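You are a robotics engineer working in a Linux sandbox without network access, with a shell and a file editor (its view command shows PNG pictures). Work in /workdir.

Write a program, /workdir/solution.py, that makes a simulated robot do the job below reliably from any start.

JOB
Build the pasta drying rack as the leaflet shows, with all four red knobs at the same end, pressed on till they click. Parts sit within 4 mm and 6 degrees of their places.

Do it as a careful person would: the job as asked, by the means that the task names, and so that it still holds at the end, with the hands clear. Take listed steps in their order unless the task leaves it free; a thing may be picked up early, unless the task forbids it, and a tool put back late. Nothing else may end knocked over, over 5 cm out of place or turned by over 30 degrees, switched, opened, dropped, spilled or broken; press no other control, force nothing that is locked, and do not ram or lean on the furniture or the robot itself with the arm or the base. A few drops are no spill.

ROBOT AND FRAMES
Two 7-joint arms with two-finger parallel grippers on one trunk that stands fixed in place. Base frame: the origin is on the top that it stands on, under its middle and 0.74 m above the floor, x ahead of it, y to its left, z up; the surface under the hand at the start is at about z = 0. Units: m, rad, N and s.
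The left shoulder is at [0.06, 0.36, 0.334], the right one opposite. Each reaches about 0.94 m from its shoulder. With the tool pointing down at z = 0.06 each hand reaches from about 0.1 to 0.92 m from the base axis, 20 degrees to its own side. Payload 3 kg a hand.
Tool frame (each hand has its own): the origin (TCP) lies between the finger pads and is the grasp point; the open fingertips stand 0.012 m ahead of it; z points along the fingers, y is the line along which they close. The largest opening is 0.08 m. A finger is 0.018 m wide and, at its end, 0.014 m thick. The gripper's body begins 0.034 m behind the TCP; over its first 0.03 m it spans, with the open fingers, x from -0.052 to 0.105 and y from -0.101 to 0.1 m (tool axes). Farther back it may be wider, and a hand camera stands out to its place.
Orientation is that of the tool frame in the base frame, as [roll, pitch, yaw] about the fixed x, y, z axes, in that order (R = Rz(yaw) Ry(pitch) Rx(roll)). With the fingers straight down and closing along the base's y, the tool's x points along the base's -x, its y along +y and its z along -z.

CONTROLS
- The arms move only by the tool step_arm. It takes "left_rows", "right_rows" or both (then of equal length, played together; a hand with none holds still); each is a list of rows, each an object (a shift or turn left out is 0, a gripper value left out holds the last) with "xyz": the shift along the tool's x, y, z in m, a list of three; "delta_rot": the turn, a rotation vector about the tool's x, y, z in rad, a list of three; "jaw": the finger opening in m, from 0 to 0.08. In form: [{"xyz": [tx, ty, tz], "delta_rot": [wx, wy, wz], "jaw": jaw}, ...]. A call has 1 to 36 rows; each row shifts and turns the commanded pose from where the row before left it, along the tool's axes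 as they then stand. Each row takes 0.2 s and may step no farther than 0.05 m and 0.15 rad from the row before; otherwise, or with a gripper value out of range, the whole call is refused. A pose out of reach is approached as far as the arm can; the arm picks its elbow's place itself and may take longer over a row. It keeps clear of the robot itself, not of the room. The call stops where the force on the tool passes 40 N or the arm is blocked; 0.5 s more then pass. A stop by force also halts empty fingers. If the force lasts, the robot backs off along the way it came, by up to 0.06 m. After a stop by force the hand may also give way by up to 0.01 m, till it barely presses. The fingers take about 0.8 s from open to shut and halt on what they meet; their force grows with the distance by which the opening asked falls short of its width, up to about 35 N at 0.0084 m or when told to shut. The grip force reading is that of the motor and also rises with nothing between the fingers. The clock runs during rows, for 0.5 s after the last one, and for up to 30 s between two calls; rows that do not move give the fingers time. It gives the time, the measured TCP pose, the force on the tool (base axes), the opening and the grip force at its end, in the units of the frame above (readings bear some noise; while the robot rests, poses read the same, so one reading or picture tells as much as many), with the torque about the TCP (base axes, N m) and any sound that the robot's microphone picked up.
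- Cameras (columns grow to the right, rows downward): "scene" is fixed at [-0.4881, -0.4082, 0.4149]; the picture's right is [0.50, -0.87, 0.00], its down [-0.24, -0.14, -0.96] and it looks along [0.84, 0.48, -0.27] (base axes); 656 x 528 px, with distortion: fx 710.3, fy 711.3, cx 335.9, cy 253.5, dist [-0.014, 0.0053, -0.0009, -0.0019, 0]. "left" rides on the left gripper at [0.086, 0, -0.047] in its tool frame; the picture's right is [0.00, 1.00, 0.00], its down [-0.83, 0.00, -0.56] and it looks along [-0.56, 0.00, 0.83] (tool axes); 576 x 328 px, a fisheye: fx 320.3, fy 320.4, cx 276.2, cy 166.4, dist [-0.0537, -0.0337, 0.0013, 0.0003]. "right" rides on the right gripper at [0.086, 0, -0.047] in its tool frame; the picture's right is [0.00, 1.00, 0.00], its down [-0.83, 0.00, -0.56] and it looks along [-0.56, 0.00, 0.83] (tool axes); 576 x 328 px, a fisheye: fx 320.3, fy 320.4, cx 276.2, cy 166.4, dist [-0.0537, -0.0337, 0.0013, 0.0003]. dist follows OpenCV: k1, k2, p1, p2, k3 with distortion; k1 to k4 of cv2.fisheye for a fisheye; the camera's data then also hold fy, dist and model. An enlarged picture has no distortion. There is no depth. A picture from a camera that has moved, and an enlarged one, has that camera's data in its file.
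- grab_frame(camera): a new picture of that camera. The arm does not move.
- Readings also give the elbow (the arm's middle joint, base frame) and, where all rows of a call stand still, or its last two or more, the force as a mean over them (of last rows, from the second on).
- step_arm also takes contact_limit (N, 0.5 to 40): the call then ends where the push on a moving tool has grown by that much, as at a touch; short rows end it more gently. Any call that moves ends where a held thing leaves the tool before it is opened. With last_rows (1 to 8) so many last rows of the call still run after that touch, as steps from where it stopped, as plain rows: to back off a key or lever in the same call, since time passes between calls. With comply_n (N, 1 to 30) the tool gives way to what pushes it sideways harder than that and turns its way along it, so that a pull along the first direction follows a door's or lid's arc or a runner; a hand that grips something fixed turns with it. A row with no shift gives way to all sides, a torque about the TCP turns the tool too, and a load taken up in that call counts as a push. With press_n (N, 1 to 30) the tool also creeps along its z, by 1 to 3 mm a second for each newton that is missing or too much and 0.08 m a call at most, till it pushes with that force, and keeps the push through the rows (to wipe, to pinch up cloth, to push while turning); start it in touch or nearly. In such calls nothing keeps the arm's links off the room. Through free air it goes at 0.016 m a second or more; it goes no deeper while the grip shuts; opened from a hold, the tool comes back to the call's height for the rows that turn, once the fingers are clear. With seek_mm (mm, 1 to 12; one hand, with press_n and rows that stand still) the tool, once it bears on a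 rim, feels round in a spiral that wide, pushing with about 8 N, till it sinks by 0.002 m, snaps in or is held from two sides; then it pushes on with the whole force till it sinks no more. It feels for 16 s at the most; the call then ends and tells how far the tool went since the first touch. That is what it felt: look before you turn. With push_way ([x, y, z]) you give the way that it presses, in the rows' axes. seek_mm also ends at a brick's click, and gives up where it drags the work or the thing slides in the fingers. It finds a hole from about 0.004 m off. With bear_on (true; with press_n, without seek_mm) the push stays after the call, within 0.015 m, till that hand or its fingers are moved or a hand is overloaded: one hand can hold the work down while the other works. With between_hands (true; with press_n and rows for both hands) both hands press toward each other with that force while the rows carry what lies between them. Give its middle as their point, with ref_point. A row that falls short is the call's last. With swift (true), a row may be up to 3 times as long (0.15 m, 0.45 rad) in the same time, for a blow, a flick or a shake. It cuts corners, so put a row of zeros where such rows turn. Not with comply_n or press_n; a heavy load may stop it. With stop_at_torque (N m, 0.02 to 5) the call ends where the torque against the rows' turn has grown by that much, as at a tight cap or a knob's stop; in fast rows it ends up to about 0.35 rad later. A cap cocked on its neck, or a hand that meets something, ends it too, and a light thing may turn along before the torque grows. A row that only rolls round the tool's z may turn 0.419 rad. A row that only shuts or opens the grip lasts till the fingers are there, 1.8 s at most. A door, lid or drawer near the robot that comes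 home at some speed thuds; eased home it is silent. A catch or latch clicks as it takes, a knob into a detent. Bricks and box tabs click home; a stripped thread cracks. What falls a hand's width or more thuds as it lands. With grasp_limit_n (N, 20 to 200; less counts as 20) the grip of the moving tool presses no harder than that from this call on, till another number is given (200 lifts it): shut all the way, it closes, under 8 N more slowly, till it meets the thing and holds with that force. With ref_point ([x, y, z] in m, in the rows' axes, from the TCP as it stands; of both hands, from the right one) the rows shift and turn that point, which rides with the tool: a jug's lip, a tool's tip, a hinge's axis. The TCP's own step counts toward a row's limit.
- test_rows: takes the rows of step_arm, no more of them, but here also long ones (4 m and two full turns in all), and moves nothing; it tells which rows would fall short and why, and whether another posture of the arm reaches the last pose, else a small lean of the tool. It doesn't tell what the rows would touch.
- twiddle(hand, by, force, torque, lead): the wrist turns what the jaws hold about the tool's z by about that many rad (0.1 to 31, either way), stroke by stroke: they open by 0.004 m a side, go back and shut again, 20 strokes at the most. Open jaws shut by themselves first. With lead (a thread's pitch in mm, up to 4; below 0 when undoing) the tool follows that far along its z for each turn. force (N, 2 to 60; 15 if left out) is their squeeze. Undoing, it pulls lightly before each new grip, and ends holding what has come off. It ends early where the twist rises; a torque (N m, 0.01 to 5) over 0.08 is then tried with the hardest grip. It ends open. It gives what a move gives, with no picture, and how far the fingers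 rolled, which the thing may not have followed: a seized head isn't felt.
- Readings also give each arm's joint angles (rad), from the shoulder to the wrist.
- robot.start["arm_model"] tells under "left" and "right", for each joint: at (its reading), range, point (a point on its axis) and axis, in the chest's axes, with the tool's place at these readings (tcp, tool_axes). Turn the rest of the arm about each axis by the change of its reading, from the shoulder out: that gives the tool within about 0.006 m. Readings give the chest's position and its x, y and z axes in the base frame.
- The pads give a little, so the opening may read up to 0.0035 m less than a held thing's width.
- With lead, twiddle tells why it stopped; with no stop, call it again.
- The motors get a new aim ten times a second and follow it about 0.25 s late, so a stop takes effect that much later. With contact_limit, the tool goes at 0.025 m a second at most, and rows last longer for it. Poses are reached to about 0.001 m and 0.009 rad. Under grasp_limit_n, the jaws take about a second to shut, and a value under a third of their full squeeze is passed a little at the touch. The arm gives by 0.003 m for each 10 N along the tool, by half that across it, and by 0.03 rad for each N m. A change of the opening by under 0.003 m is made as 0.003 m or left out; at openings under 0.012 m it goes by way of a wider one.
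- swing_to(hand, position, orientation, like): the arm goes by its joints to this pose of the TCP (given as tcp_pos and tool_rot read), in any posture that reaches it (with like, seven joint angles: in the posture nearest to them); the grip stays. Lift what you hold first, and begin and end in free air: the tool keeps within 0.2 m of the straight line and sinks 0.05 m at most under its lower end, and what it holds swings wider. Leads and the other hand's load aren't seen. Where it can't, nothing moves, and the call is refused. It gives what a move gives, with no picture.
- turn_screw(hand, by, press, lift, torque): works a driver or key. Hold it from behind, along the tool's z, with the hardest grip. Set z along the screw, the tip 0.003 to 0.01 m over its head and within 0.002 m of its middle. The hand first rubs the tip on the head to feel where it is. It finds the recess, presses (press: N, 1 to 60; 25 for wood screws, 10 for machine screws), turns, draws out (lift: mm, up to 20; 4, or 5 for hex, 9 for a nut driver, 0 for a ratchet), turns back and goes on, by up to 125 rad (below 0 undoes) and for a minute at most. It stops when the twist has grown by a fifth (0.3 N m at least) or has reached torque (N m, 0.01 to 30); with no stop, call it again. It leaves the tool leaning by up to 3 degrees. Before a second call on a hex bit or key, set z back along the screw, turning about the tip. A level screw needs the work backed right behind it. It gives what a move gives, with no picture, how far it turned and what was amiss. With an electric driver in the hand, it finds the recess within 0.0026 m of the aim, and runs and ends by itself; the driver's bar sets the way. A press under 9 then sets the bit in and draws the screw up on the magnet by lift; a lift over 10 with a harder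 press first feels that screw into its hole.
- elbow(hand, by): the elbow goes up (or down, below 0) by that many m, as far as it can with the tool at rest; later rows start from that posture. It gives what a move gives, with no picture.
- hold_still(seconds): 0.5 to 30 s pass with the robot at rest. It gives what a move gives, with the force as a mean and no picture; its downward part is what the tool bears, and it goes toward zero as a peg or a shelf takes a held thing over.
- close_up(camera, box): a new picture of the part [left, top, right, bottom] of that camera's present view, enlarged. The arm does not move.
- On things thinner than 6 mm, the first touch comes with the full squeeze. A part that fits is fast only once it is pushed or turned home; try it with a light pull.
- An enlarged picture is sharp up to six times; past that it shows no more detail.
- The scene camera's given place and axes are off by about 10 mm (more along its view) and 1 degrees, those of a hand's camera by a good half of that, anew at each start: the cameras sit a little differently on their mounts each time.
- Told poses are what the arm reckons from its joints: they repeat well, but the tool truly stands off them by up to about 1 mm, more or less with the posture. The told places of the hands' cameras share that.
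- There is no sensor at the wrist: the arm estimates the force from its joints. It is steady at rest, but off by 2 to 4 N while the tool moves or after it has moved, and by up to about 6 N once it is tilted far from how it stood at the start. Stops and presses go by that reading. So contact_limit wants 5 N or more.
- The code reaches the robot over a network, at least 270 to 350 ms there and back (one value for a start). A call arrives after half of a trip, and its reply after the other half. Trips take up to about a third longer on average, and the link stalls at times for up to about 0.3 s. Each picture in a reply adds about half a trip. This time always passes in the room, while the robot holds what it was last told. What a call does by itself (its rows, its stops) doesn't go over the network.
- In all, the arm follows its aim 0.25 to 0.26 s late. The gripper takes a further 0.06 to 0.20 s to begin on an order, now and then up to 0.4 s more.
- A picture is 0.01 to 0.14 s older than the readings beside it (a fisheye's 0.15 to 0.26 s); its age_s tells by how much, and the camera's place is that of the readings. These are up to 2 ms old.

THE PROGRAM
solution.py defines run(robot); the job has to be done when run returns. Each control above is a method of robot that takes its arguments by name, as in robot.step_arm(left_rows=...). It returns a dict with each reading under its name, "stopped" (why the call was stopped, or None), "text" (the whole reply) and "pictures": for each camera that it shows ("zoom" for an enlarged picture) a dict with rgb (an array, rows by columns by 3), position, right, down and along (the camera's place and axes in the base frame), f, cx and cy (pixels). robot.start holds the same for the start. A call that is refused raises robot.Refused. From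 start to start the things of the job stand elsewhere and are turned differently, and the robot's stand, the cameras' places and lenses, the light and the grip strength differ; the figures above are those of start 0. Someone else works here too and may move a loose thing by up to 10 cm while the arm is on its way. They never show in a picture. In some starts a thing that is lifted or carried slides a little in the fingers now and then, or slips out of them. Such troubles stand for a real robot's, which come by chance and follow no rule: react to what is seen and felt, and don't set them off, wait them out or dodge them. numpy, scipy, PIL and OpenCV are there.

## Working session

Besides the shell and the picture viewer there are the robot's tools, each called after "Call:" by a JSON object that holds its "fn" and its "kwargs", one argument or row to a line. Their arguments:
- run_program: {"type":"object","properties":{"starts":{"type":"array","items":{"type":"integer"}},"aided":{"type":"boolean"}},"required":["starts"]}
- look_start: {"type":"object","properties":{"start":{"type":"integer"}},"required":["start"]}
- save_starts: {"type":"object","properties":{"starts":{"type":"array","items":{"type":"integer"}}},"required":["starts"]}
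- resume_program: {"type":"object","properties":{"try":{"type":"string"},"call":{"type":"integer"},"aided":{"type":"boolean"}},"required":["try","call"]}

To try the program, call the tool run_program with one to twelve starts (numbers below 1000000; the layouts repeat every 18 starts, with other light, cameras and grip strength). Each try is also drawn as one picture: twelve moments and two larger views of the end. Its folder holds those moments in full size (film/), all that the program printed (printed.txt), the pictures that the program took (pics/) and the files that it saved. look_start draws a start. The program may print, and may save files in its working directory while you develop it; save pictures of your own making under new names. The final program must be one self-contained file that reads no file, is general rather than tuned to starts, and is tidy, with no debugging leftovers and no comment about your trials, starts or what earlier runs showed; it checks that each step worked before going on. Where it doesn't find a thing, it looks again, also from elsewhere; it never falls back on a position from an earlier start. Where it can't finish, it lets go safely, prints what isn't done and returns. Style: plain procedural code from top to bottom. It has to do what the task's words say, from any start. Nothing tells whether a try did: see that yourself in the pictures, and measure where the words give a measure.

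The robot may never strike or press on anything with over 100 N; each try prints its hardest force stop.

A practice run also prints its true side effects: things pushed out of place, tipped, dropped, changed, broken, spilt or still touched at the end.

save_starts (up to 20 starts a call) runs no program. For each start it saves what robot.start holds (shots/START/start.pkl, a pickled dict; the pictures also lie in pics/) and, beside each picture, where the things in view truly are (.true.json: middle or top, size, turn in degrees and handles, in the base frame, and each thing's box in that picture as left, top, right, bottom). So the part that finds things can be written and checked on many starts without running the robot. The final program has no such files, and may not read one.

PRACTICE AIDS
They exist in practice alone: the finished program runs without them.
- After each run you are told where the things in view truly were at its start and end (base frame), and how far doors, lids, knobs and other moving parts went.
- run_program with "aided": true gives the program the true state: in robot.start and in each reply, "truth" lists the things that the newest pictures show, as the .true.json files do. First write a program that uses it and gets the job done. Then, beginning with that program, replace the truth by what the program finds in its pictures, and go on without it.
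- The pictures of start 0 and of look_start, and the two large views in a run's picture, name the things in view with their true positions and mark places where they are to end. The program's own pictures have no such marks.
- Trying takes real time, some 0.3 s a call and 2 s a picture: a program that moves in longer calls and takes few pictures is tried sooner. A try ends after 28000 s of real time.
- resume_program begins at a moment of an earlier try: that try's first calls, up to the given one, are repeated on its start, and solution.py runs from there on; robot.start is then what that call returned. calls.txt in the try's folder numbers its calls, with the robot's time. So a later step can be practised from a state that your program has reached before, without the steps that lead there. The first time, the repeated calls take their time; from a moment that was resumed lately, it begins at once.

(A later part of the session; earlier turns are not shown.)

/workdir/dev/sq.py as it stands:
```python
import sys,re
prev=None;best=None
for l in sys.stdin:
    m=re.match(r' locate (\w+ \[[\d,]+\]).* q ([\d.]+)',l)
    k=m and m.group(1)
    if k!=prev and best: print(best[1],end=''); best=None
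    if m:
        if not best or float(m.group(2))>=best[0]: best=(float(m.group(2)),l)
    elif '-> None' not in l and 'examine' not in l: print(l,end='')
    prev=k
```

Call:
{"fn": "run_program", "kwargs": {
  "starts": [158,159,160,161,162,163,164,165,166,167,168,169],
  "aided": true
}}

```text
start 158: the program ran to its end; ended at 1476 s after 674 calls; force stops 0; side effects: none; picture: runs/040_start158/film.png
truly, at the start (base frame, m): pasta rack base middle [0.256, 0.154, 0.019], turned 14.0 degrees; flour tray middle [0.43, -0.068, 0.018], turned -90.0 degrees; rack upright middle [0.422, -0.2, 0.094], turned -72.0 degrees; rack upright middle [0.442, -0.262, 0.094], turned -72.0 degrees; drying rod middle [0.239, 0.398, 0.027], turned -170.0 degrees; drying rod middle [0.289, 0.406, 0.027], turned -170.0 degrees; drying rod middle [0.339, 0.415, 0.027], turned -170.0 degrees; drying rod middle [0.387, 0.423, 0.027], turned 10.0 degrees; rod knob middle [0.297, -0.088, 0.021], turned 18.0 degrees; rod knob middle [0.315, -0.145, 0.021], turned 18.0 degrees; rod knob middle [0.354, -0.07, 0.021], turned 18.0 degrees; rod knob middle [0.372, -0.127, 0.021], turned 18.0 degrees; pasta rack leaflet middle [0.585, 0.349, 0.133], turned -91.0 degrees; upright board middle [0.408, -0.157, 0.015], turned -72.0 degrees; rod board middle [0.313, 0.411, 0.014], turned -80.0 degrees
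truly, at the end (base frame, m): pasta rack base middle [0.361, 0.135, 0.019], turned 95.0 degrees; flour tray middle [0.361, 0.134, 0.04], turned -85.0 degrees; rack upright middle [0.353, 0.225, 0.094], turned 95.0 degrees; rack upright middle [0.369, 0.045, 0.094], turned 95.0 degrees; drying rod middle [0.427, 0.142, 0.159], turned -175.0 degrees; drying rod middle [0.383, 0.139, 0.159], turned -175.0 degrees; drying rod middle [0.339, 0.135, 0.159], turned -175.0 degrees; drying rod middle [0.294, 0.131, 0.159], turned -175.0 degrees; rod knob middle [0.393, 0.03, 0.159], turned 5.0 degrees; rod knob middle [0.436, 0.034, 0.159], turned 5.0 degrees; rod knob middle [0.304, 0.022, 0.159], turned 5.0 degrees; rod knob middle [0.349, 0.026, 0.159], turned 5.0 degrees; gingham napkin middle [0.326, -0.468, 0.021], its own corners [[0.291, -0.417, 0.0], [0.237, -0.488, 0.0], [0.437, -0.566, 0.0], [0.397, -0.399, 0.0]], 32% lying open; pasta rack leaflet middle [0.585, 0.349, 0.133], turned -91.0 degrees; rod board middle [0.313, 0.411, 0.014], turned -80.0 degrees
Setback: the base did not follow the hand.
The rack is built.

start 159: the program ran to its end; ended at 1769 s after 757 calls; force stops 0; side effects: none; picture: runs/040_start159/film.png
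truly, at the start (base frame, m): pasta rack base middle [0.339, -0.02, 0.019], turned 0.0 degrees; flour tray middle [0.432, -0.208, 0.018], turned -73.0 degrees; rack upright middle [0.326, -0.301, 0.094], turned -100.0 degrees; rack upright middle [0.315, -0.365, 0.094], turned -100.0 degrees; drying rod middle [0.258, 0.364, 0.027], turned -164.0 degrees; drying rod middle [0.306, 0.378, 0.027], turned -164.0 degrees; drying rod middle [0.355, 0.392, 0.027], turned -164.0 degrees; drying rod middle [0.402, 0.405, 0.027], turned 16.0 degrees; rod knob middle [0.266, -0.144, 0.021], turned -10.0 degrees; rod knob middle [0.256, -0.203, 0.021], turned -10.0 degrees; rod knob middle [0.326, -0.154, 0.021], turned -10.0 degrees; rod knob middle [0.316, -0.213, 0.021], turned -10.0 degrees; pasta rack leaflet middle [0.597, 0.302, 0.133], turned -93.0 degrees; upright board middle [0.334, -0.256, 0.015], turned -100.0 degrees; rod board middle [0.33, 0.385, 0.014], turned -74.0 degrees
truly, at the end (base frame, m): pasta rack base middle [0.37, 0.058, 0.019], turned 90.0 degrees; flour tray middle [0.37, 0.059, 0.04], turned -89.0 degrees; rack upright middle [0.369, 0.149, 0.094], turned -90.0 degrees; rack upright middle [0.369, -0.032, 0.094], turned -90.0 degrees; drying rod middle [0.435, 0.06, 0.159], turned -180.0 degrees; drying rod middle [0.391, 0.06, 0.159], turned -180.0 degrees; drying rod middle [0.347, 0.06, 0.159], turned -180.0 degrees; drying rod middle [0.304, 0.06, 0.159], turned -180.0 degrees; rod knob middle [0.348, -0.049, 0.159], turned 0.0 degrees; rod knob middle [0.435, -0.049, 0.159], turned -180.0 degrees; rod knob middle [0.304, -0.049, 0.159], turned 0.0 degrees; rod knob middle [0.391, -0.049, 0.159], turned -180.0 degrees; gingham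 napkin middle [0.326, -0.568, 0.021], its own corners [[0.291, -0.517, 0.0], [0.237, -0.588, 0.0], [0.436, -0.666, 0.0], [0.397, -0.499, 0.0]], 32% lying open; rod board middle [0.331, 0.385, 0.014], turned -74.0 degrees; pasta rack leaflet middle [0.597, 0.302, 0.133], turned -93.0 degrees; upright board middle [0.333, -0.256, 0.015], turned -99.0 degrees
The rack is built.

start 160: the program ran to its end; ended at 312 s after 129 calls; force stops 0; side effects: none; picture: runs/040_start160/film.png
truly, at the start (base frame, m): pasta rack base middle [0.228, -0.006, 0.019], turned -1.0 degrees; flour tray middle [0.446, -0.198, 0.018], turned -15.0 degrees; rack upright middle [0.387, -0.362, 0.094], turned -84.0 degrees; rack upright middle [0.394, -0.426, 0.094], turned -84.0 degrees; drying rod middle [0.251, 0.367, 0.027], turned 153.0 degrees; drying rod middle [0.296, 0.345, 0.027], turned 153.0 degrees; drying rod middle [0.341, 0.322, 0.027], turned 153.0 degrees; drying rod middle [0.385, 0.299, 0.027], turned -27.0 degrees; rod knob middle [0.288, -0.227, 0.021], turned 6.0 degrees; rod knob middle [0.294, -0.286, 0.021], turned 6.0 degrees; rod knob middle [0.347, -0.22, 0.021], turned 6.0 degrees; rod knob middle [0.354, -0.28, 0.021], turned 6.0 degrees; pasta rack leaflet middle [0.602, 0.263, 0.133], turned -92.0 degrees; upright board middle [0.383, -0.317, 0.015], turned -84.0 degrees; gingham napkin middle [0.326, -0.618, 0.021], its own corners [[0.291, -0.567, 0.0], [0.237, -0.638, 0.0], [0.437, -0.716, 0.0], [0.397, -0.549, 0.0]], 32% lying open
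truly, at the end (base frame, m): pasta rack base middle [0.23, -0.1, 0.019], turned -4.0 degrees; flour tray middle [0.446, -0.198, 0.018], turned -15.0 degrees; rack upright middle [0.387, -0.362, 0.094], turned -84.0 degrees; rack upright middle [0.394, -0.426, 0.094], turned -84.0 degrees; drying rod middle [0.251, 0.367, 0.027], turned 153.0 degrees; drying rod middle [0.296, 0.345, 0.027], turned 153.0 degrees; drying rod middle [0.341, 0.322, 0.027], turned 153.0 degrees; drying rod middle [0.385, 0.299, 0.027], turned -27.0 degrees; rod knob middle [0.288, -0.227, 0.021], turned 6.0 degrees; rod knob middle [0.294, -0.286, 0.021], turned 6.0 degrees; rod knob middle [0.347, -0.22, 0.021], turned 6.0 degrees; rod knob middle [0.354, -0.28, 0.021], turned 6.0 degrees; gingham napkin middle [0.326, -0.618, 0.021], its own corners [[0.291, -0.567, 0.0], [0.237, -0.638, 0.0], [0.437, -0.716, 0.0], [0.397, -0.549, 0.0]], 32% lying open; upright board middle [0.383, -0.317, 0.015], turned -84.0 degrees; rod board middle [0.318, 0.333, 0.014], turned -117.0 degrees; pasta rack leaflet middle [0.602, 0.263, 0.133], turned -92.0 degrees
Setback: the base has been moved.
Setback: the way to the base is blocked.
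Setback: the way to the base is blocked.
Setback: the way to the base is blocked.
Setback: the way to the base is blocked.
Setback: the way to the base is blocked.
Setback: the way to the base is blocked.
Setback: the way to the base is blocked.
Setback: the way to the base is blocked.
Giving up, as 9 tries have failed. Not done: setting the base, upright 1, upright 2, the tray, rod 1, rod 2, rod 3, rod 4, knob 1, knob 2, knob 3, knob 4, truing up.

start 161: the program ran to its end; ended at 1632 s after 722 calls; force stops 0; side effects: none; picture: runs/040_start161/film.png
truly, at the start (base frame, m): pasta rack base middle [0.215, 0.112, 0.019], turned 165.0 degrees; flour tray middle [0.411, -0.115, 0.018], turned -107.0 degrees; rack upright middle [0.302, -0.258, 0.094], turned -94.0 degrees; rack upright middle [0.297, -0.323, 0.094], turned -94.0 degrees; drying rod middle [0.221, 0.39, 0.027], turned -179.0 degrees; drying rod middle [0.272, 0.391, 0.027], turned -179.0 degrees; drying rod middle [0.322, 0.392, 0.027], turned -179.0 degrees; drying rod middle [0.372, 0.393, 0.027], turned 1.0 degrees; rod knob middle [0.226, -0.108, 0.021], turned -4.0 degrees; rod knob middle [0.222, -0.168, 0.021], turned -4.0 degrees; rod knob middle [0.286, -0.112, 0.021], turned -4.0 degrees; rod knob middle [0.282, -0.171, 0.021], turned -4.0 degrees; pasta rack leaflet middle [0.544, 0.343, 0.133], turned -95.0 degrees
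truly, at the end (base frame, m): pasta rack base middle [0.35, 0.1, 0.019], turned 90.0 degrees; flour tray middle [0.35, 0.101, 0.04], turned -90.0 degrees; rack upright middle [0.35, 0.19, 0.094], turned -90.0 degrees; rack upright middle [0.35, 0.009, 0.094], turned -90.0 degrees; drying rod middle [0.416, 0.102, 0.159], turned 180.0 degrees; drying rod middle [0.372, 0.101, 0.159], turned -180.0 degrees; drying rod middle [0.328, 0.101, 0.159], turned -180.0 degrees; drying rod middle [0.283, 0.101, 0.159], turned -180.0 degrees; rod knob middle [0.328, -0.008, 0.159], turned -180.0 degrees; rod knob middle [0.416, -0.008, 0.159], turned 0.0 degrees; rod knob middle [0.283, -0.008, 0.159], turned 0.0 degrees; rod knob middle [0.372, -0.008, 0.159], turned 0.0 degrees; pasta rack leaflet middle [0.544, 0.343, 0.133], turned -95.0 degrees; gingham napkin middle [0.326, -0.518, 0.021], its own corners [[0.291, -0.467, 0.0], [0.237, -0.538, 0.0], [0.437, -0.616, 0.0], [0.397, -0.449, 0.0]], 32% lying open; rod board middle [0.297, 0.391, 0.014], turned -89.0 degrees
The rack is built.

start 162: the program ran to its end; ended at 1558 s after 684 calls; force stops 0; side effects: none; picture: runs/040_start162/film.png
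truly, at the start (base frame, m): pasta rack base middle [0.238, 0.144, 0.019], turned 61.0 degrees; flour tray middle [0.372, -0.082, 0.018], turned 171.0 degrees; rack upright middle [0.278, -0.21, 0.094], turned -90.0 degrees; rack upright middle [0.278, -0.275, 0.094], turned -90.0 degrees; drying rod middle [0.196, 0.512, 0.027], turned -178.0 degrees; drying rod middle [0.246, 0.514, 0.027], turned -178.0 degrees; drying rod middle [0.297, 0.515, 0.027], turned -178.0 degrees; drying rod middle [0.346, 0.517, 0.027], turned 2.0 degrees; rod knob middle [0.193, -0.065, 0.021], turned 0.0 degrees; rod knob middle [0.193, -0.125, 0.021], turned 0.0 degrees; rod knob middle [0.253, -0.065, 0.021], turned 0.0 degrees; rod knob middle [0.253, -0.125, 0.021], turned 0.0 degrees; pasta rack leaflet middle [0.547, 0.342, 0.133], turned -95.0 degrees; rod board middle [0.271, 0.514, 0.014], turned -88.0 degrees
truly, at the end (base frame, m): pasta rack base middle [0.35, 0.125, 0.019], turned 90.0 degrees; flour tray middle [0.351, 0.124, 0.04], turned 90.0 degrees; rack upright middle [0.351, 0.215, 0.094], turned 90.0 degrees; rack upright middle [0.35, 0.035, 0.094], turned 91.0 degrees; drying rod middle [0.416, 0.126, 0.159], turned 180.0 degrees; drying rod middle [0.372, 0.128, 0.159], turned 180.0 degrees; drying rod middle [0.329, 0.127, 0.159], turned 180.0 degrees; drying rod middle [0.284, 0.126, 0.159], turned 180.0 degrees; rod knob middle [0.328, 0.018, 0.159], turned 0.0 degrees; rod knob middle [0.416, 0.017, 0.159], turned 0.0 degrees; rod knob middle [0.284, 0.017, 0.159], turned 0.0 degrees; rod knob middle [0.371, 0.019, 0.159], turned 0.0 degrees; pasta rack leaflet middle [0.547, 0.342, 0.133], turned -95.0 degrees; gingham napkin middle [0.276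, -0.468, 0.021], its own corners [[0.241, -0.417, 0.0], [0.187, -0.488, 0.0], [0.387, -0.566, 0.0], [0.347, -0.399, 0.0]], 32% lying open; rod board middle [0.272, 0.514, 0.014], turned -88.0 degrees
The rack is built.

start 163: the program ran to its end; ended at 1515 s after 705 calls; force stops 0; side effects: none; picture: runs/040_start163/film.png
truly, at the start (base frame, m): pasta rack base middle [0.352, 0.095, 0.019], turned -175.0 degrees; flour tray middle [0.425, -0.042, 0.018], turned 167.0 degrees; rack upright middle [0.388, -0.209, 0.094], turned -74.0 degrees; rack upright middle [0.407, -0.272, 0.094], turned -74.0 degrees; drying rod middle [0.237, 0.499, 0.027], turned 157.0 degrees; drying rod middle [0.284, 0.479, 0.027], turned 157.0 degrees; drying rod middle [0.331, 0.46, 0.027], turned 157.0 degrees; drying rod middle [0.376, 0.44, 0.027], turned -23.0 degrees; rod knob middle [0.266, -0.094, 0.021], turned 16.0 degrees; rod knob middle [0.283, -0.152, 0.021], turned 16.0 degrees; rod knob middle [0.323, -0.077, 0.021], turned 16.0 degrees; rod knob middle [0.34, -0.135, 0.021], turned 16.0 degrees; pasta rack leaflet middle [0.596, 0.356, 0.133], turned -90.0 degrees; upright board middle [0.376, -0.166, 0.015], turned -74.0 degrees; rod board middle [0.307, 0.47, 0.014], turned -113.0 degrees; gingham napkin middle [0.326, -0.468, 0.021], its own corners [[0.291, -0.417, 0.0], [0.237, -0.488, 0.0], [0.437, -0.566, 0.0], [0.397, -0.399, 0.0]], 32% lying open
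truly, at the end (base frame, m): pasta rack base middle [0.369, 0.155, 0.019], turned -90.0 degrees; flour tray middle [0.369, 0.155, 0.04], turned -91.0 degrees; rack upright middle [0.369, 0.245, 0.094], turned 90.0 degrees; rack upright middle [0.368, 0.065, 0.094], turned 90.0 degrees; drying rod middle [0.435, 0.157, 0.159], turned -180.0 degrees; drying rod middle [0.391, 0.157, 0.159], turned 180.0 degrees; drying rod middle [0.347, 0.158, 0.159], turned 180.0 degrees; drying rod middle [0.303, 0.156, 0.159], turned -180.0 degrees; rod knob middle [0.391, 0.048, 0.159], turned 0.0 degrees; rod knob middle [0.435, 0.048, 0.159], turned 0.0 degrees; rod knob middle [0.303, 0.047, 0.159], turned 0.0 degrees; rod knob middle [0.346, 0.049, 0.159], turned 0.0 degrees; gingham napkin middle [0.326, -0.468, 0.021], its own corners [[0.291, -0.417, 0.0], [0.237, -0.488, 0.0], [0.437, -0.566, 0.0], [0.397, -0.399, 0.0]], 32% lying open; rod board middle [0.308, 0.469, 0.014], turned -113.0 degrees; pasta rack leaflet middle [0.596, 0.356, 0.133], turned -90.0 degrees
The rack is built.

start 164: the program ran to its end; ended at 2159 s after 913 calls; force stops 0; side effects: none; picture: runs/040_start164/film.png
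truly, at the start (base frame, m): pasta rack base middle [0.237, -0.005, 0.019], turned 51.0 degrees; flour tray middle [0.393, -0.261, 0.018], turned -95.0 degrees; rack upright middle [0.315, -0.362, 0.094], turned -95.0 degrees; rack upright middle [0.31, -0.427, 0.094], turned -95.0 degrees; drying rod middle [0.242, 0.364, 0.027], turned 168.0 degrees; drying rod middle [0.291, 0.354, 0.027], turned 168.0 degrees; drying rod middle [0.34, 0.343, 0.027], turned 168.0 degrees; drying rod middle [0.389, 0.332, 0.027], turned -12.0 degrees; rod knob middle [0.242, -0.211, 0.021], turned -5.0 degrees; rod knob middle [0.237, -0.271, 0.021], turned -5.0 degrees; rod knob middle [0.301, -0.216, 0.021], turned -5.0 degrees; rod knob middle [0.297, -0.276, 0.021], turned -5.0 degrees; pasta rack leaflet middle [0.582, 0.263, 0.133], turned -88.0 degrees; upright board middle [0.318, -0.318, 0.015], turned -95.0 degrees; gingham napkin middle [0.326, -0.618, 0.021], its own corners [[0.291, -0.567, 0.0], [0.237, -0.638, 0.0], [0.436, -0.716, 0.0], [0.397, -0.549, 0.0]], 32% lying open
truly, at the end (base frame, m): pasta rack base middle [0.37, 0.034, 0.019], turned 90.0 degrees; flour tray middle [0.371, 0.034, 0.04], turned -89.0 degrees; rack upright middle [0.37, -0.056, 0.094], turned -89.0 degrees; rack upright middle [0.37, 0.124, 0.094], turned -89.0 degrees; drying rod middle [0.436, 0.037, 0.159], turned -180.0 degrees; drying rod middle [0.392, 0.037, 0.159], turned -180.0 degrees; drying rod middle [0.348, 0.037, 0.159], turned -180.0 degrees; drying rod middle [0.304, 0.036, 0.159], turned -180.0 degrees; rod knob middle [0.393, -0.072, 0.159], turned -180.0 degrees; rod knob middle [0.437, -0.072, 0.159], turned -180.0 degrees; rod knob middle [0.305, -0.073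, 0.159], turned 0.0 degrees; rod knob middle [0.349, -0.072, 0.159], turned 0.0 degrees; gingham napkin middle [0.326, -0.618, 0.021], its own corners [[0.291, -0.567, 0.0], [0.237, -0.638, 0.0], [0.436, -0.716, 0.0], [0.397, -0.549, 0.0]], 32% lying open; rod board middle [0.316, 0.348, 0.014], turned -102.0 degrees; upright board middle [0.32, -0.318, 0.015], turned -95.0 degrees; pasta rack leaflet middle [0.582, 0.263, 0.133], turned -88.0 degrees
Setback: the knob cannot be held as it has to be.
Setback: the knob cannot be held as it has to be.
The rack is built.

start 165: the program ran to its end; ended at 2495 s after 1048 calls; force stops 0; side effects: none; picture: runs/040_start165/film.png
truly, at the start (base frame, m): pasta rack base middle [0.229, -0.007, 0.019], turned -105.0 degrees; flour tray middle [0.403, -0.28, 0.018], turned 160.0 degrees; rack upright middle [0.304, -0.363, 0.094], turned -89.0 degrees; rack upright middle [0.305, -0.428, 0.094], turned -89.0 degrees; drying rod middle [0.257, 0.328, 0.027], turned -173.0 degrees; drying rod middle [0.307, 0.334, 0.027], turned -173.0 degrees; drying rod middle [0.357, 0.341, 0.027], turned -173.0 degrees; drying rod middle [0.406, 0.347, 0.027], turned 7.0 degrees; rod knob middle [0.216, -0.22, 0.021], turned 1.0 degrees; rod knob middle [0.217, -0.28, 0.021], turned 1.0 degrees; rod knob middle [0.276, -0.218, 0.021], turned 1.0 degrees; rod knob middle [0.277, -0.278, 0.021], turned 1.0 degrees; pasta rack leaflet middle [0.606, 0.233, 0.133], turned -89.0 degrees; upright board middle [0.303, -0.318, 0.015], turned -89.0 degrees; gingham napkin middle [0.326, -0.618, 0.021], its own corners [[0.291, -0.567, 0.0], [0.237, -0.638, 0.0], [0.437, -0.716, 0.0], [0.397, -0.549, 0.0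]], 32% lying open
truly, at the end (base frame, m): pasta rack base middle [0.372, 0.035, 0.019], turned -90.0 degrees; flour tray middle [0.374, 0.034, 0.04], turned 90.0 degrees; rack upright middle [0.372, -0.055, 0.094], turned 90.0 degrees; rack upright middle [0.373, 0.125, 0.094], turned 90.0 degrees; drying rod middle [0.439, 0.036, 0.159], turned 180.0 degrees; drying rod middle [0.394, 0.036, 0.159], turned 180.0 degrees; drying rod middle [0.351, 0.037, 0.159], turned 180.0 degrees; drying rod middle [0.307, 0.036, 0.159], turned 179.0 degrees; rod knob middle [0.394, -0.073, 0.159], turned 180.0 degrees; rod knob middle [0.438, -0.073, 0.159], turned 0.0 degrees; rod knob middle [0.306, -0.073, 0.159], turned -1.0 degrees; rod knob middle [0.35, -0.072, 0.159], turned 179.0 degrees; gingham napkin middle [0.326, -0.618, 0.021], its own corners [[0.291, -0.567, 0.0], [0.237, -0.638, 0.0], [0.437, -0.716, 0.0], [0.397, -0.549, 0.0]], 32% lying open; rod board middle [0.332, 0.338, 0.014], turned -83.0 degrees; upright board middle [0.303, -0.318, 0.015], turned -89.0 degrees; pasta rack leaflet middle [0.606, 0.233, 0.133], turned -89.0 degrees
Setback: the tray is off its place.
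Setback: the knob cannot be held as it has to be.
Setback: the rack does not stand true.
The rack is built.

start 166: the program ran to its end; ended at 1505 s after 664 calls; force stops 0; side effects: none; picture: runs/040_start166/film.png
truly, at the start (base frame, m): pasta rack base middle [0.256, 0.103, 0.019], turned 174.0 degrees; flour tray middle [0.424, -0.093, 0.018], turned -141.0 degrees; rack upright middle [0.342, -0.242, 0.094], turned -86.0 degrees; rack upright middle [0.347, -0.307, 0.094], turned -86.0 degrees; drying rod middle [0.229, 0.418, 0.027], turned -178.0 degrees; drying rod middle [0.28, 0.419, 0.027], turned -178.0 degrees; drying rod middle [0.33, 0.42, 0.027], turned -178.0 degrees; drying rod middle [0.38, 0.422, 0.027], turned 1.0 degrees; rod knob middle [0.246, -0.104, 0.021], turned 4.0 degrees; rod knob middle [0.251, -0.163, 0.021], turned 4.0 degrees; rod knob middle [0.306, -0.099, 0.021], turned 4.0 degrees; rod knob middle [0.311, -0.159, 0.021], turned 4.0 degrees; pasta rack leaflet middle [0.543, 0.317, 0.133], turned -90.0 degrees; upright board middle [0.339, -0.197, 0.015], turned -86.0 degrees
truly, at the end (base frame, m): pasta rack base middle [0.35, 0.111, 0.019], turned 90.0 degrees; flour tray middle [0.349, 0.112, 0.04], turned 90.0 degrees; rack upright middle [0.349, 0.201, 0.094], turned 90.0 degrees; rack upright middle [0.35, 0.021, 0.094], turned 90.0 degrees; drying rod middle [0.415, 0.112, 0.159], turned -180.0 degrees; drying rod middle [0.372, 0.112, 0.159], turned 180.0 degrees; drying rod middle [0.328, 0.112, 0.159], turned -180.0 degrees; drying rod middle [0.283, 0.112, 0.159], turned -180.0 degrees; rod knob middle [0.372, 0.003, 0.159], turned 0.0 degrees; rod knob middle [0.415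, 0.003, 0.159], turned 0.0 degrees; rod knob middle [0.284, 0.003, 0.159], turned 0.0 degrees; rod knob middle [0.328, 0.003, 0.159], turned 0.0 degrees; gingham napkin middle [0.326, -0.518, 0.021], its own corners [[0.291, -0.467, 0.0], [0.237, -0.538, 0.0], [0.437, -0.616, 0.0], [0.397, -0.449, 0.0]], 32% lying open; pasta rack leaflet middle [0.543, 0.317, 0.133], turned -90.0 degrees; rod board middle [0.305, 0.42, 0.014], turned -89.0 degrees
The rack is built.

start 167: the program ran to its end; ended at 1427 s after 675 calls; force stops 0; side effects: none; picture: runs/040_start167/film.png
truly, at the start (base frame, m): pasta rack base middle [0.337, 0.195, 0.019], turned -99.0 degrees; flour tray middle [0.442, -0.021, 0.018], turned -126.0 degrees; rack upright middle [0.328, -0.16, 0.094], turned -90.0 degrees; rack upright middle [0.328, -0.225, 0.094], turned -90.0 degrees; drying rod middle [0.245, 0.563, 0.027], turned 174.0 degrees; drying rod middle [0.295, 0.558, 0.027], turned 174.0 degrees; drying rod middle [0.345, 0.552, 0.027], turned 174.0 degrees; drying rod middle [0.395, 0.547, 0.027], turned -6.0 degrees; rod knob middle [0.243, -0.015, 0.021], turned 0.0 degrees; rod knob middle [0.243, -0.075, 0.021], turned 0.0 degrees; rod knob middle [0.303, -0.015, 0.021], turned 0.0 degrees; rod knob middle [0.303, -0.075, 0.021], turned 0.0 degrees; pasta rack leaflet middle [0.596, 0.499, 0.133], turned -85.0 degrees; rod board middle [0.32, 0.555, 0.014], turned -96.0 degrees; upright board middle [0.328, -0.115, 0.015], turned -90.0 degrees
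truly, at the end (base frame, m): pasta rack base middle [0.37, 0.184, 0.019], turned -90.0 degrees; flour tray middle [0.37, 0.183, 0.04], turned -90.0 degrees; rack upright middle [0.37, 0.274, 0.094], turned 90.0 degrees; rack upright middle [0.369, 0.094, 0.094], turned 90.0 degrees; drying rod middle [0.436, 0.186, 0.159], turned 180.0 degrees; drying rod middle [0.391, 0.186, 0.159], turned -180.0 degrees; drying rod middle [0.347, 0.186, 0.159], turned -180.0 degrees; drying rod middle [0.303, 0.186, 0.159], turned -180.0 degrees; rod knob middle [0.347, 0.077, 0.159], turned 0.0 degrees; rod knob middle [0.435, 0.077, 0.159], turned 0.0 degrees; rod knob middle [0.303, 0.077, 0.159], turned 0.0 degrees; rod knob middle [0.392, 0.077, 0.159], turned 0.0 degrees; gingham napkin middle [0.326, -0.418, 0.021], its own corners [[0.291, -0.367, 0.0], [0.237, -0.438, 0.0], [0.437, -0.516, 0.0], [0.397, -0.349, 0.0]], 32% lying open; pasta rack leaflet middle [0.596, 0.499, 0.133], turned -85.0 degrees; rod board middle [0.318, 0.555, 0.014], turned -96.0 degrees
The rack is built.

start 168: the program ran to its end; ended at 1742 s after 756 calls; force stops 0; side effects: none; picture: runs/040_start168/film.png
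truly, at the start (base frame, m): pasta rack base middle [0.243, 0.104, 0.019], turned 42.0 degrees; flour tray middle [0.418, -0.16, 0.018], turned -132.0 degrees; rack upright middle [0.354, -0.252, 0.094], turned -78.0 degrees; rack upright middle [0.367, -0.316, 0.094], turned -78.0 degrees; drying rod middle [0.227, 0.412, 0.027], turned -168.0 degrees; drying rod middle [0.276, 0.423, 0.027], turned -168.0 degrees; drying rod middle [0.326, 0.433, 0.027], turned -168.0 degrees; drying rod middle [0.374, 0.444, 0.027], turned 12.0 degrees; rod knob middle [0.241, -0.127, 0.021], turned 12.0 degrees; rod knob middle [0.253, -0.186, 0.021], turned 12.0 degrees; rod knob middle [0.3, -0.115, 0.021], turned 12.0 degrees; rod knob middle [0.312, -0.174, 0.021], turned 12.0 degrees; pasta rack leaflet middle [0.579, 0.34, 0.133], turned -86.0 degrees; upright board middle [0.345, -0.208, 0.015], turned -78.0 degrees; rod board middle [0.301, 0.428, 0.014], turned -78.0 degrees
truly, at the end (base frame, m): pasta rack base middle [0.37, 0.111, 0.019], turned 90.0 degrees; flour tray middle [0.37, 0.112, 0.04], turned 89.0 degrees; rack upright middle [0.37, 0.201, 0.094], turned 90.0 degrees; rack upright middle [0.369, 0.021, 0.094], turned 90.0 degrees; drying rod middle [0.436, 0.112, 0.159], turned 180.0 degrees; drying rod middle [0.392, 0.113, 0.159], turned 180.0 degrees; drying rod middle [0.348, 0.113, 0.159], turned 180.0 degrees; drying rod middle [0.304, 0.113, 0.159], turned 180.0 degrees; rod knob middle [0.391, 0.003, 0.159], turned 0.0 degrees; rod knob middle [0.436, 0.003, 0.159], turned 0.0 degrees; rod knob middle [0.304, 0.004, 0.159], turned 0.0 degrees; rod knob middle [0.347, 0.003, 0.159], turned 0.0 degrees; gingham napkin middle [0.326, -0.518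, 0.021], its own corners [[0.291, -0.467, 0.0], [0.237, -0.538, 0.0], [0.437, -0.616, 0.0], [0.397, -0.449, 0.0]], 32% lying open; pasta rack leaflet middle [0.579, 0.34, 0.133], turned -86.0 degrees; rod board middle [0.301, 0.428, 0.014], turned -78.0 degrees
Setback: the way down between the uprights is blocked.
The rack is built.

start 169: the program ran to its end; ended at 1570 s after 707 calls; force stops 0; side effects: none; picture: runs/040_start169/film.png
truly, at the start (base frame, m): pasta rack base middle [0.258, 0.034, 0.019], turned 0.0 degrees; flour tray middle [0.434, -0.143, 0.018], turned 45.0 degrees; rack upright middle [0.321, -0.25, 0.094], turned -93.0 degrees; rack upright middle [0.318, -0.315, 0.094], turned -93.0 degrees; drying rod middle [0.242, 0.335, 0.027], turned -178.0 degrees; drying rod middle [0.292, 0.337, 0.027], turned -178.0 degrees; drying rod middle [0.343, 0.339, 0.027], turned -178.0 degrees; drying rod middle [0.392, 0.34, 0.027], turned 2.0 degrees; rod knob middle [0.243, -0.101, 0.021], turned -3.0 degrees; rod knob middle [0.24, -0.16, 0.021], turned -3.0 degrees; rod knob middle [0.303, -0.104, 0.021], turned -3.0 degrees; rod knob middle [0.3, -0.163, 0.021], turned -3.0 degrees; pasta rack leaflet middle [0.567, 0.323, 0.133], turned -84.0 degrees; upright board middle [0.323, -0.205, 0.015], turned -93.0 degrees; rod board middle [0.317, 0.338, 0.014], turned -88.0 degrees
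truly, at the end (base frame, m): pasta rack base middle [0.39, 0.07, 0.019], turned 90.0 degrees; flour tray middle [0.39, 0.071, 0.04], turned 90.0 degrees; rack upright middle [0.39, 0.16, 0.094], turned -90.0 degrees; rack upright middle [0.39, -0.019, 0.094], turned -90.0 degrees; drying rod middle [0.456, 0.072, 0.159], turned 180.0 degrees; drying rod middle [0.412, 0.072, 0.159], turned 180.0 degrees; drying rod middle [0.368, 0.071, 0.159], turned 0.0 degrees; drying rod middle [0.324, 0.072, 0.159], turned -180.0 degrees; rod knob middle [0.369, -0.038, 0.159], turned 0.0 degrees; rod knob middle [0.456, -0.037, 0.159], turned 0.0 degrees; rod knob middle [0.325, -0.037, 0.159], turned 0.0 degrees; rod knob middle [0.412, -0.037, 0.159], turned 0.0 degrees; gingham napkin middle [0.326, -0.518, 0.021], its own corners [[0.291, -0.467, 0.0], [0.237, -0.538, 0.0], [0.437, -0.616, 0.0], [0.397, -0.449, 0.0]], 32% lying open; pasta rack leaflet middle [0.567, 0.323, 0.133], turned -84.0 degrees; rod board middle [0.317, 0.338, 0.014], turned -88.0 degrees
Setback: the rod slipped out of the fingers.
The rack is built.
```

```bash
cd /workdir && ./t 040_start160 'set_base' 26 200; grep -n 'PRINT\|> fit_\|> pick\|put_down' runs/040_start164/trace.txt | sed -n '/fit_knob/,$p' | cut -c1-210 | python3 dev/sq.py
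```

```text
== 040_start160
#32 45.8s > set_base []
 best base [14,15] T[227.2,-6.3,32.4][-0.1,-0.1,-0.5] d [-0.2 0.3 0. -0.7 -1.2 0.5] q 0.96
 locate base [14,15] T[227.2,-6.3,32.4][-0.1,-0.1,-0.5] d [-0. 0. 0. -0.1 0. -0. ] q 0.96
 locate base [17] T[228.5,-6.0,32.3][-0.1,-0.1,-0.3] d [1.2 0.3 -0.1 0.2 -0.5 3.4] q 0.11
 best base [17] T[229.7,-7.0,32.3][-0.1,-0.1,-0.3] d [1.3 -1.1 -0. 0.1 -0.2 -0.1] q 0.17
#41 98.3s PRINT Setback: the base has been moved. ['set_base','close_on']
#43 101.1s > set_base []
#45 105.8s > survey [base]
 best base [23,24] T[229.1,-100.4,32.5][0.1,0.1,176.5] d [0.3 -0.2 -0. 1.2 1.5 0.5] q 0.96
 locate base [23,24] T[229.1,-100.3,32.5][0.1,0.1,176.5] d [0. -0. 0. 0.2 -0.1 0. ] q 0.96
 #62 154.1s travel [right,T[229.1,-100.3,95.3][180.0,0.0,-3.5]] -> False
#62 154.1s PRINT Setback: the way to the base is blocked. ['set_base','close_on']
#64 157.0s > set_base []
 best base [26,27] T[229.3,-100.5,32.5][0.1,0.1,176.5] d [0.3 -0.3 -0. 1.5 1.9 0.5] q 0.96
 locate base [26,27] T[229.2,-100.5,32.5][0.1,0.1,176.5] d [0. -0. 0. 0.2 -0.1 0. ] q 0.96
 #71 176.1s travel [right,T[229.2,-100.5,95.3][180.0,0.0,-3.5]] -> False
#71 176.1s PRINT Setback: the way to the base is blocked. ['set_base','close_on']
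#73 178.3s > set_base []
 best base [29,30] T[229.1,-100.3,32.6][0.1,0.1,176.5] d [0.3 -0.2 -0.1 0.9 1.3 0.4] q 0.96
 locate base [29,30] T[229.0,-100.3,32.6][0.1,0.1,176.5] d [0. -0. 0. 0.2 -0.1 0. ] q 0.96
 #80 197.2s travel [right,T[229.0,-100.3,95.3][180.0,0.0,-3.5]] -> False
#80 197.2s PRINT Setback: the way to the base is blocked. ['set_base','close_on']
#82 199.3s > set_base []
 best base [32,33] T[229.2,-100.5,32.4][0.1,0.1,176.5] d [0.3 -0.2 -0. 1.7 2.2 0.2] q 0.95
 locate base [32,33] T[229.2,-100.4,32.4][0.1,0.1,176.5] d [0. -0. 0. 0.3 -0. 0. ] q 0.95
185:#432 975.9s > fit_knob [-0.066]
191:#447 1020.5s > pick [left,knobT[302.4, -215.1, 20.9][0.0, -0.0, -94.7],[T[0.0, -0.0, 7.5][180.0, 0.0, -90.0],0.021,0.029,[0.0, 0.0, 50.0],T[0.0, 0.0, 0.0][-20.0, 0.0, 0.0]]]
195:#455 1038.7s > put_down [left,T[140.0, 120.0, 11.0][0.0, 0.0, 0.0]]
201:#476 1098.3s > pick [left,knobT[139.0, 104.0, 10.5][-0.0, 0.0, 0.6],[T[-0.0, -0.0, 7.5][180.0, -20.0, 90.0],0.021,0.029,[0.0, 0.0, 50.0],T[0.0, 0.0, 0.0][0.0, 0.0, 0.0]]]
205:#483 1114.1s > put_down [left,T[180.0, -40.0, 11.0][0.0, 0.0, -90.0]]
211:#507 1174.3s > pick [left,knobT[190.1, -39.3, 10.9][0.0, -0.0, -90.7],[T[0.0, -0.0, 7.5][180.0, 0.0, -90.0],0.021,0.029,[0.0, 0.0, 50.0],T[0.0, 0.0, 0.0][-20.0, 0.0, 0.0]]]
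215:#515 1190.8s > put_down [left,T[140.0, 120.0, 11.0][0.0, 0.0, 0.0]]
217:#520 1208.0s PRINT Setback: the knob cannot be held as it has to be. ['fit_knob', 'slip_knob_on', 'fetch']
221:#534 1249.0s > fit_knob [-0.066]
227:#545 1283.5s > pick [right,knobT[138.0, 121.1, 11.3][-0.0, -0.1, 0.0],[T[2.0, 0.0, 8.0][180.0, 0.0, -0.0],0.022,0.0265,[0.0, 0.0, 50.0],T[0.0, 0.0, 0.0][0.0, 0.0, 0.0]]]
246:#585 1354.6s > fit_knob [-0.022]
252:#602 1405.4s > pick [left,knobT[298.0, -275.1, 20.8][-0.0, -0.1, -94.6],[T[0.0, -0.0, 7.5][179.9, 0.0, -90.0],0.021,0.029,[0.0, 0.0, 50.0],T[0.0, 0.0, 0.0][-20.0, 0.0, 0.0]]]
256:#610 1424.1s > put_down [left,T[140.0, 120.0, 11.0][0.0, 0.0, 0.0]]
262:#631 1484.8s > pick [left,knobT[139.9, 106.1, 10.5][0.0, -0.0, 0.0],[T[0.0, 0.0, 7.5][-180.0, -20.0, 90.0],0.021,0.029,[0.0, 0.0, 50.0],T[0.0, 0.0, 0.0][0.0, 0.0, 0.0]]]
266:#638 1500.5s > put_down [left,T[180.0, -40.0, 11.0][0.0, 0.0, -90.0]]
272:#651 1531.9s > pick [right,knobT[178.6, -38.9, 11.0][0.0, -0.1, -90.6],[T[2.0, 0.0, 8.0][180.0, 0.0, -0.0],0.022,0.0265,[0.0, 0.0, 50.0],T[0.0, 0.0, 0.0][0.0, 0.0, 0.0]]]
287:#690 1610.9s > fit_knob [0.022]
293:#702 1649.5s > pick [left,knobT[242.5, -210.5, 20.2][0.0, -0.1, -94.4],[T[0.0, 0.0, 7.5][179.9, 0.0, -90.0],0.021,0.029,[0.0, 0.0, 50.0],T[0.0, 0.0, 0.0][0.0, 0.0, 0.0]]]
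297:#710 1671.8s > put_down [left,T[178.5, -39.0, 11.1][0.0, -0.1, -90.5]]
303:#723 1703.4s > pick [right,knobT[181.4, -37.4, 10.9][0.0, -0.1, -90.9],[T[2.0, 0.0, 8.0][180.0, 0.0, -0.0],0.022,0.0265,[0.0, 0.0, 50.0],T[0.0, 0.0, 0.0][0.0, 0.0, 0.0]]]
320:#762 1778.1s > fit_knob [0.066]
326:#774 1817.8s > pick [left,knobT[237.9, -270.5, 20.5][0.0, -0.1, -94.6],[T[0.0, -0.0, 7.5][179.9, -20.0, -90.0],0.021,0.029,[49.8, -4.0, 21.4],T[0.0, 0.0, 0.0][-10.0, 0.0, 0.0]]]
330:#782 1839.9s > put_down [left,T[178.5, -39.0, 11.1][0.0, -0.1, -90.5]]
336:#799 1883.1s > pick [left,knobT[196.7, -38.0, 10.6][-0.0, 0.0, -90.5],[T[-0.0, -0.0, 7.5][-180.0, 0.0, -90.0],0.021,0.029,[0.0, 0.0, 50.0],T[0.0, 0.0, 0.0][0.0, 0.0, 0.0]]]
340:#807 1903.3s > put_down [left,T[178.5, -39.0, 11.1][0.0, -0.1, -90.5]]
346:#829 1957.7s > pick [left,knobT[186.2, -38.2, 10.6][0.0, 0.0, -90.5],[T[-0.0, 0.0, 7.5][-180.0, 0.0, -90.0],0.021,0.029,[0.0, 0.0, 50.0],T[0.0, 0.0, 0.0][-20.0, 0.0, 0.0]]]
350:#837 1974.4s > put_down [left,T[140.0, 120.0, 11.0][0.0, 0.0, 0.0]]
352:#842 1991.6s PRINT Setback: the knob cannot be held as it has to be. ['fit_knob', 'slip_knob_on', 'fetch']
356:#856 2032.8s > fit_knob [0.066]
362:#866 2065.7s > pick [right,knobT[139.5, 119.5, 10.8][0.0, -0.1, 0.6],[T[2.0, 0.0, 8.0][180.0, 0.0, -0.0],0.022,0.0265,[0.0, 0.0, 50.0],T[0.0, 0.0, 0.0][0.0, 0.0, 0.0]]]
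381:#912 2149.1s PRINT The rack is built. 
```

```bash
cd /workdir && ./t 040_start165 'fit_tray' 40 200; ./t 040_start168 'fit_tray' 18 250
```

```text
== 040_start165
#112 259.6s > fit_tray []
 best tray [36,37] T[401.8,-279.2,8.7][0.1,0.1,160.3] d [0.2 0.1 2.2 1.1 2.7 -0.9] q 0.96
 locate tray [36,37] T[401.9,-279.2,8.7][0.1,0.2,160.3] d [-0. 0. 0.1 1.1 0.4 0. ] q 0.97
#118 277.2s > pick [right,trayT[401.9,-279.2,8.7][0.1,0.2,160.3],[T[26.5,0.0,18.0][180.0,0.0,180.0],0.05,0.068,[0.0,0.
 locate tray [38] T[401.2,-278.9,9.1][0.1,0.2,160.4] d [0.7 -0.1 0.3 0. -0.3 1.9] q 0.85
 best tray [38] T[401.3,-279.0,9.2][0.1,0.1,160.2] d [-0.1 0.1 0.1 0. -0.2 -3.4] q 0.98
 #130 307.5s step_arm ["stopped in row 7 (right hand): ] r F[0.1 0.5 -
 #130 307.5s move [right,T[372.1,61.1,50.4][-179.9,-0.0,-90.3]] -> False
 inspect 40 b[371.6,34.2,32.0]0.96 u[-90.2,-0.5]0.92 u[89.3,-0.2]0.91
 locate tray [39,40] T[374.0,31.5,34.9][0.9,0.1,-89.7] d [-0. -0.1 0.4 6. 1.7 2. ] q 0.95
 inspect 42 b[371.7,34.1,31.8]0.96 u[-90.2,-0.5]0.93 u[89.4,-0.2]0.92
 locate tray [41,42] T[373.2,34.4,34.6][0.8,0.2,-90.1] d [-0. -0.2 0.5 5.1 1.6 0.8] q 0.94
 inspect 44 b[371.8,34.3,31.9]0.96 u[-90.1,-0.6]0.93 u[89.6,-0.2]0.94
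 locate tray [43,44] T[373.7,34.3,34.7][0.8,0.3,-90.2] d [0. -0.1 0.4 5.5 2. 0.7] q 0.97
 inspect 46 b[371.7,34.3,31.9]0.97 u[-90.2,-0.5]0.93 u[89.6,-0.1]0.93
 locate tray [45,46] T[374.0,34.4,34.8][0.9,0.3,-90.4] d [0. -0.1 0.4 5.8 1. -0.2] q 0.95
 inspect 48 b[371.5,34.2,31.9]0.97 u[-90.2,-0.5]0.92 u[89.4,-0.1]0.92
 locate tray [47,48] T[373.6,34.2,34.7][0.8,0.5,-90.2] d [0.1 -0.1 0.4 5.7 3.3 1. ] q 0.94
#190 463.8s PRINT Setback: the tray is off its place. ['fit_tray']
#192 467.1s > find_rack []
 inspect 52 b[371.6,34.3,32.0]0.95 u[-90.1,-0.5]0.83 u[89.6,-0.1]0.92
#204 504.6s > fit_tray []
 best tray [53,54] T[372.6,33.9,7.6][-7.7,8.2,91.2] d [-1. -1.9 -23.9 -136.7 141.4 38. ] q 0.94
 locate tray [53,54] T[372.9,33.9,7.6][-7.7,8.2,91.0] d [0. -0.3 -0.1 0.5 0. -3.1] q 0.88
#208 514.2s > survey [tray]
 best tray [59,60] T[372.7,34.8,33.6][-7.6,-0.5,89.5] d [-0.2 -1.8 1.8 -132.2 -8.9 -1.4] q 0.91
 locate tray [59,60] T[372.7,34.7,33.9][-7.2,-0.6,89.4] d [-0.1 -0.1 0.3 6.2 -2.2 -1.8] q 0.82
#222 572.3s > pick [right,trayT[372.7,34.7,33.9][-7.2,-0.6,89.4],[T[26.5,0.0,18.0][180.0,0.0,180.0],0.05,0.068,[0.0,0.
 locate tray [61] T[373.4,33.9,34.8][-7.2,-0.6,89.7] d [-0.8 -0.9 0.8 0.2 0. 4.4] q 0.87
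 best tray [61] T[373.4,33.1,35.4][-7.2,-0.6,89.7] d [-0.8 -0. 0.6 0.2 0.2 0. ] q 0.92
 inspect 63 b[372.2,34.5,32.0]0.96 u[-89.9,-0.8]0.83 u[94.6,-0.4]0.88
 locate tray [62,63] T[373.0,36.4,32.4][0.7,-0.3,-90.4] d [-0.1 0.1 -0. 4.4 -1.6 -0.7] q 0.90
 inspect 65 b[372.4,34.4,32.0]0.95 u[-89.8,-0.9]0.85 u[93.9,-0.3]0.90
 locate tray [64,65] T[373.3,34.4,32.5][0.6,-0.4,-90.6] d [0. 0.1 -0. 4.2 -2.6 -1.4] q 0.92
#255 654.5s > fit_rod [-0.066]
 inspect 67 b[372.2,34.5,32.0]0.96 u[-89.9,-0.6]0.86 u[94.0,-0.4]0.89
 best rod [68,69] T[394.8,441.2,27.3][-0.0,-0.1,-82.7] d [0.4 0. 1.5 -0.1 -1. -0. ] q 0.77
 locate rod [68,69] T[394.9,441.1,27.4][-0.0,-0.0,-82.8] d [0.1 0. 0.1 -0.1 0.2 -0. ] q 0.76
#266 686.8s > pick [left,rodT[394.9,441.1,27.4][-0.0,-0.0,-82.8],[T[56.5,-0.0,-1.9][-180.0,15.0,-180.0],0.01,0.019,[0.
== 040_start168
#109 258.6s > fit_tray []
 best tray [36,37] T[418.2,-160.5,10.2][0.0,0.2,47.8] d [0.3 0.1 1.8 0.5 3. 0.3] q 0.98
 locate tray [36,37] T[418.2,-160.5,10.2][0.0,0.2,47.8] d [-0. 0. 0.1 0.2 0.3 -0. ] q 0.99
#115 274.2s > pick [right,trayT[418.2,-160.5,10.2][0.0,0.2,47.8],[T[26.5,0.0,18.0][180.0,0.0,180.0],0.05,0.068,[0.0,0.
 locate tray [38] T[417.5,-160.2,10.5][0.0,0.2,48.1] d [-0.3 0.8 0.3 0.1 0.2 4.8] q 0.97
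 best tray [38] T[417.3,-160.3,10.7][0.0,0.2,48.1] d [-0.2 0. 0.2 0.1 0.2 0.4] q 0.97
 #126 295.9s step_arm ['heard: thud','stopped in row 4 (right hand): the held thing left the tool'] r F[0.2 -0.7 1.6] M[-0.11,0.01,-0.07] p[369.5,137.2,158.6] w37.6
 #126 295.9s move [right,T[369.3,137.3,70.6][-179.9,-0.0,-90.3]] -> False
#126 295.9s PRINT Setback: the way down between the uprights is blocked. ['fit_tray','reach_between']
#128 300.3s > find_rack []
 inspect 42 b[369.8,110.6,32.2]0.91 u[-90.4,0.2]0.86 u[89.6,-0.5]0.92
#141 338.4s > fit_tray []
#141 338.4s > survey [tray]
 best tray [47,48] T[374.1,105.1,9.3][7.6,8.1,88.3] d [-4.9 2.1 -22.3 134.6 139.1 -33.9] q 0.93
 locate tray [47,48] T[373.6,104.9,9.3][7.6,8.0,88.7] d [-0.2 0.5 -0. -0.7 -0.2 5.8] q 0.88
#155 395.6s > survey [tray]
 best tray [53,54] T[374.3,104.9,9.3][7.6,8.1,88.3] d [-4.9 2.1 -22.4 134.5 139. -34. ] q 0.93
```

```bash
cd /workdir && ./t 040_start168 'fit_tray' 40 200 | tail -22; cat dev/bases.py; ls runs/040_start160/*.pkl runs/040_start164/*.pkl | tr '\n' ' '
```

```text
 locate tray [53,54] T[373.8,104.7,9.3][7.6,8.0,88.6] d [-0.2 0.5 -0. -0.7 -0.2 5.9] q 0.88
#169 454.4s > survey [tray]
 best tray [59,60] T[368.8,109.6,31.8][-0.1,1.9,90.0] d [0.3 1.2 -1.5 -1.5 34.2 12.9] q 0.86
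 locate tray [59,60] T[368.8,109.9,31.1][-0.1,3.3,90.1] d [0.3 0. -0.7 -0.3 24.1 0.8] q 0.96
#185 518.0s > pick [right,trayT[368.8,109.9,31.1][-0.1,3.3,90.1],[T[-28.5,0.0,18.0][180.0,0.0,-0.0],0.05,0.068,[0.0,0.
 locate tray [61] T[369.6,112.1,31.0][-0.1,3.3,90.0] d [2.3 -0.8 -0. -0. -0.3 -0.8] q 0.88
 best tray [61] T[369.6,112.3,31.0][-0.1,3.3,90.1] d [0.2 0. 0. -0. -0.1 1.1] q 0.93
 inspect 63 b[369.9,110.6,32.2]0.94 u[-89.8,0.2]0.91 u[89.9,-0.4]0.96
 locate tray [62,63] T[369.6,112.2,32.8][0.6,0.2,-90.6] d [-0. -0. 0.1 3.1 0.3 -0.5] q 0.95
#208 576.2s > fit_rod [-0.066]
 inspect 65 b[369.9,110.8,32.2]0.95 u[-89.8,0.2]0.90 u[89.9,-0.4]0.98
 best rod [66,67] T[354.7,536.1,27.4][-0.0,0.0,-78.0] d [-1. -0. 2.3 -0.1 -0.4 -0.3] q 0.80
 locate rod [66,67] T[354.7,536.2,27.5][-0.0,0.0,-78.0] d [-0. 0. 0.1 -0.1 0.1 -0. ] q 0.79
#219 603.5s > pick [left,rodT[354.7,536.2,27.5][0.0,0.0,-78.0],[T[56.5,-0.0,-1.9][-180.0,15.0,-180.0],0.01,0.019,[0.0,
 locate rod [68] T[354.8,536.4,27.6][-0.0,0.0,-78.0] d [-0.2 0.1 0.1 -0. 0. -1.3] q 0.84
 best rod [68] T[354.7,536.4,27.6][-0.0,0.0,-78.0] d [-0.1 -0. 0.1 -0. 0.1 0.3] q 0.84
 locate upright [69,70] T[370.9,200.6,160.3][-0.0,-0.0,-90.0] d [0. -0. 0. -0.4 0. 0.2] q 0.91
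 best rod [69,70] T[307.8,437.9,159.3][-0.1,-0.3,-90.6] d [0. 0.7 -0.2 0. 0.2 -1.8] q 0.92
 steer True [0.2,0.2,-0.3] [0.2,0.3,0.6] [1.7 1.8 0.1]
 locate upright [71] T[370.9,200.6,160.1][-0.1,-0.0,-90.0] d [-0. 0. 0. -0.5 0.2 0.3] q 0.93
 locate upright [72] T[370.8,200.5,160.1][-0.1,-0.0,-89.7] d [-0. 0. 0. -0.7 0.3 0.5] q 0.90
 steer True [-0.5,-0.3,0.6] [-0.5,-0.3,-0.1] [1.1 2.3 1.5]
# coverage for a moved base: python3 dev/bases.py N layouts...
import sys; sys.path.insert(0,'/workdir/dev')
import kin; from kin import *
import warnings; warnings.simplefilter('ignore')
N=int(sys.argv[1])
def free(p):
    pts=apply(p,block_edges(SLAB,.006)[:,:3])
    for P_,a,b in ((kin.CUR[1],.14,.12),(kin.CUR[2],.135,.11),(kin.CUR[0][0][1]@shift(y=.096),.21,.1),(kin.CUR[0][2][1],.065,.025)):
        l=abs(apply(inv(P_),pts))
        if ((l[:,0]<a+.005)&(l[:,1]<b+.005)).any(): return False
    return cdist(pts[:,:2],[(.06,.36),(.06,-.36)]).min()>.09 and norm(pts[:,:2],axis=1).min()>.05 and pts[:,0].min()>-.04
def one(k):
    rng=np.random.default_rng(k); res=[]; t=time.time()
    for i in range(N):
        kin.CUR=layout(k); kin.TRUE=list(kin.CUR[0]); OUT.clear()
        for _ in range(500):
            a=rng.uniform(0,6.283); p=shift(*rng.uniform(.05,.1)*np.array([np.cos(a),np.sin(a)]))@kin.TRUE[1][1]
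            if free(p): break
        else: res.append('-'); continue
        if k==17 and i==0: p=level((.15,.115,BASE_TOP),165)
        kin.TRUE[1]=(BASE,p); r=Robot(k); G['begin'](r)
        try: G['look_around'](); G['set_base'](); res.append('ok'+('(%.0f)'%min(r.worst)[0] if r.worst else ''))
        except Setback as e: res.append('FAIL%s%s'%(np.rint([*p[:2,3]*1e3,yaw_of(p)]).astype(int).tolist(),'' if 'no room' in str(e) else e))
    return '%d %.0fs %s'%(k,time.time()-t,' '.join(res).replace(', ',','))
if __name__=='__main__':
    from multiprocessing import Pool
    with Pool(2,maxtasksperchild=1) as p:
        for o in p.imap(one,[int(a) for a in sys.argv[2:]] or range(18)): print(o,flush=True)
runs/040_start160/log.pkl runs/040_start160/state0.pkl runs/040_start160/state32.pkl runs/040_start164/log.pkl runs/040_start164/state0.pkl runs/040_start164/state114.pkl runs/040_start164/state140.pkl runs/040_start164/state209.pkl runs/040_start164/state281.pkl runs/040_start164/state32.pkl runs/040_start164/state355.pkl runs/040_start164/state432.pkl runs/040_start164/state585.pkl runs/040_start164/state61.pkl runs/040_start164/state690.pkl runs/040_start164/state762.pkl runs/040_start164/state87.pkl runs/040_start164/state905.pkl 
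```

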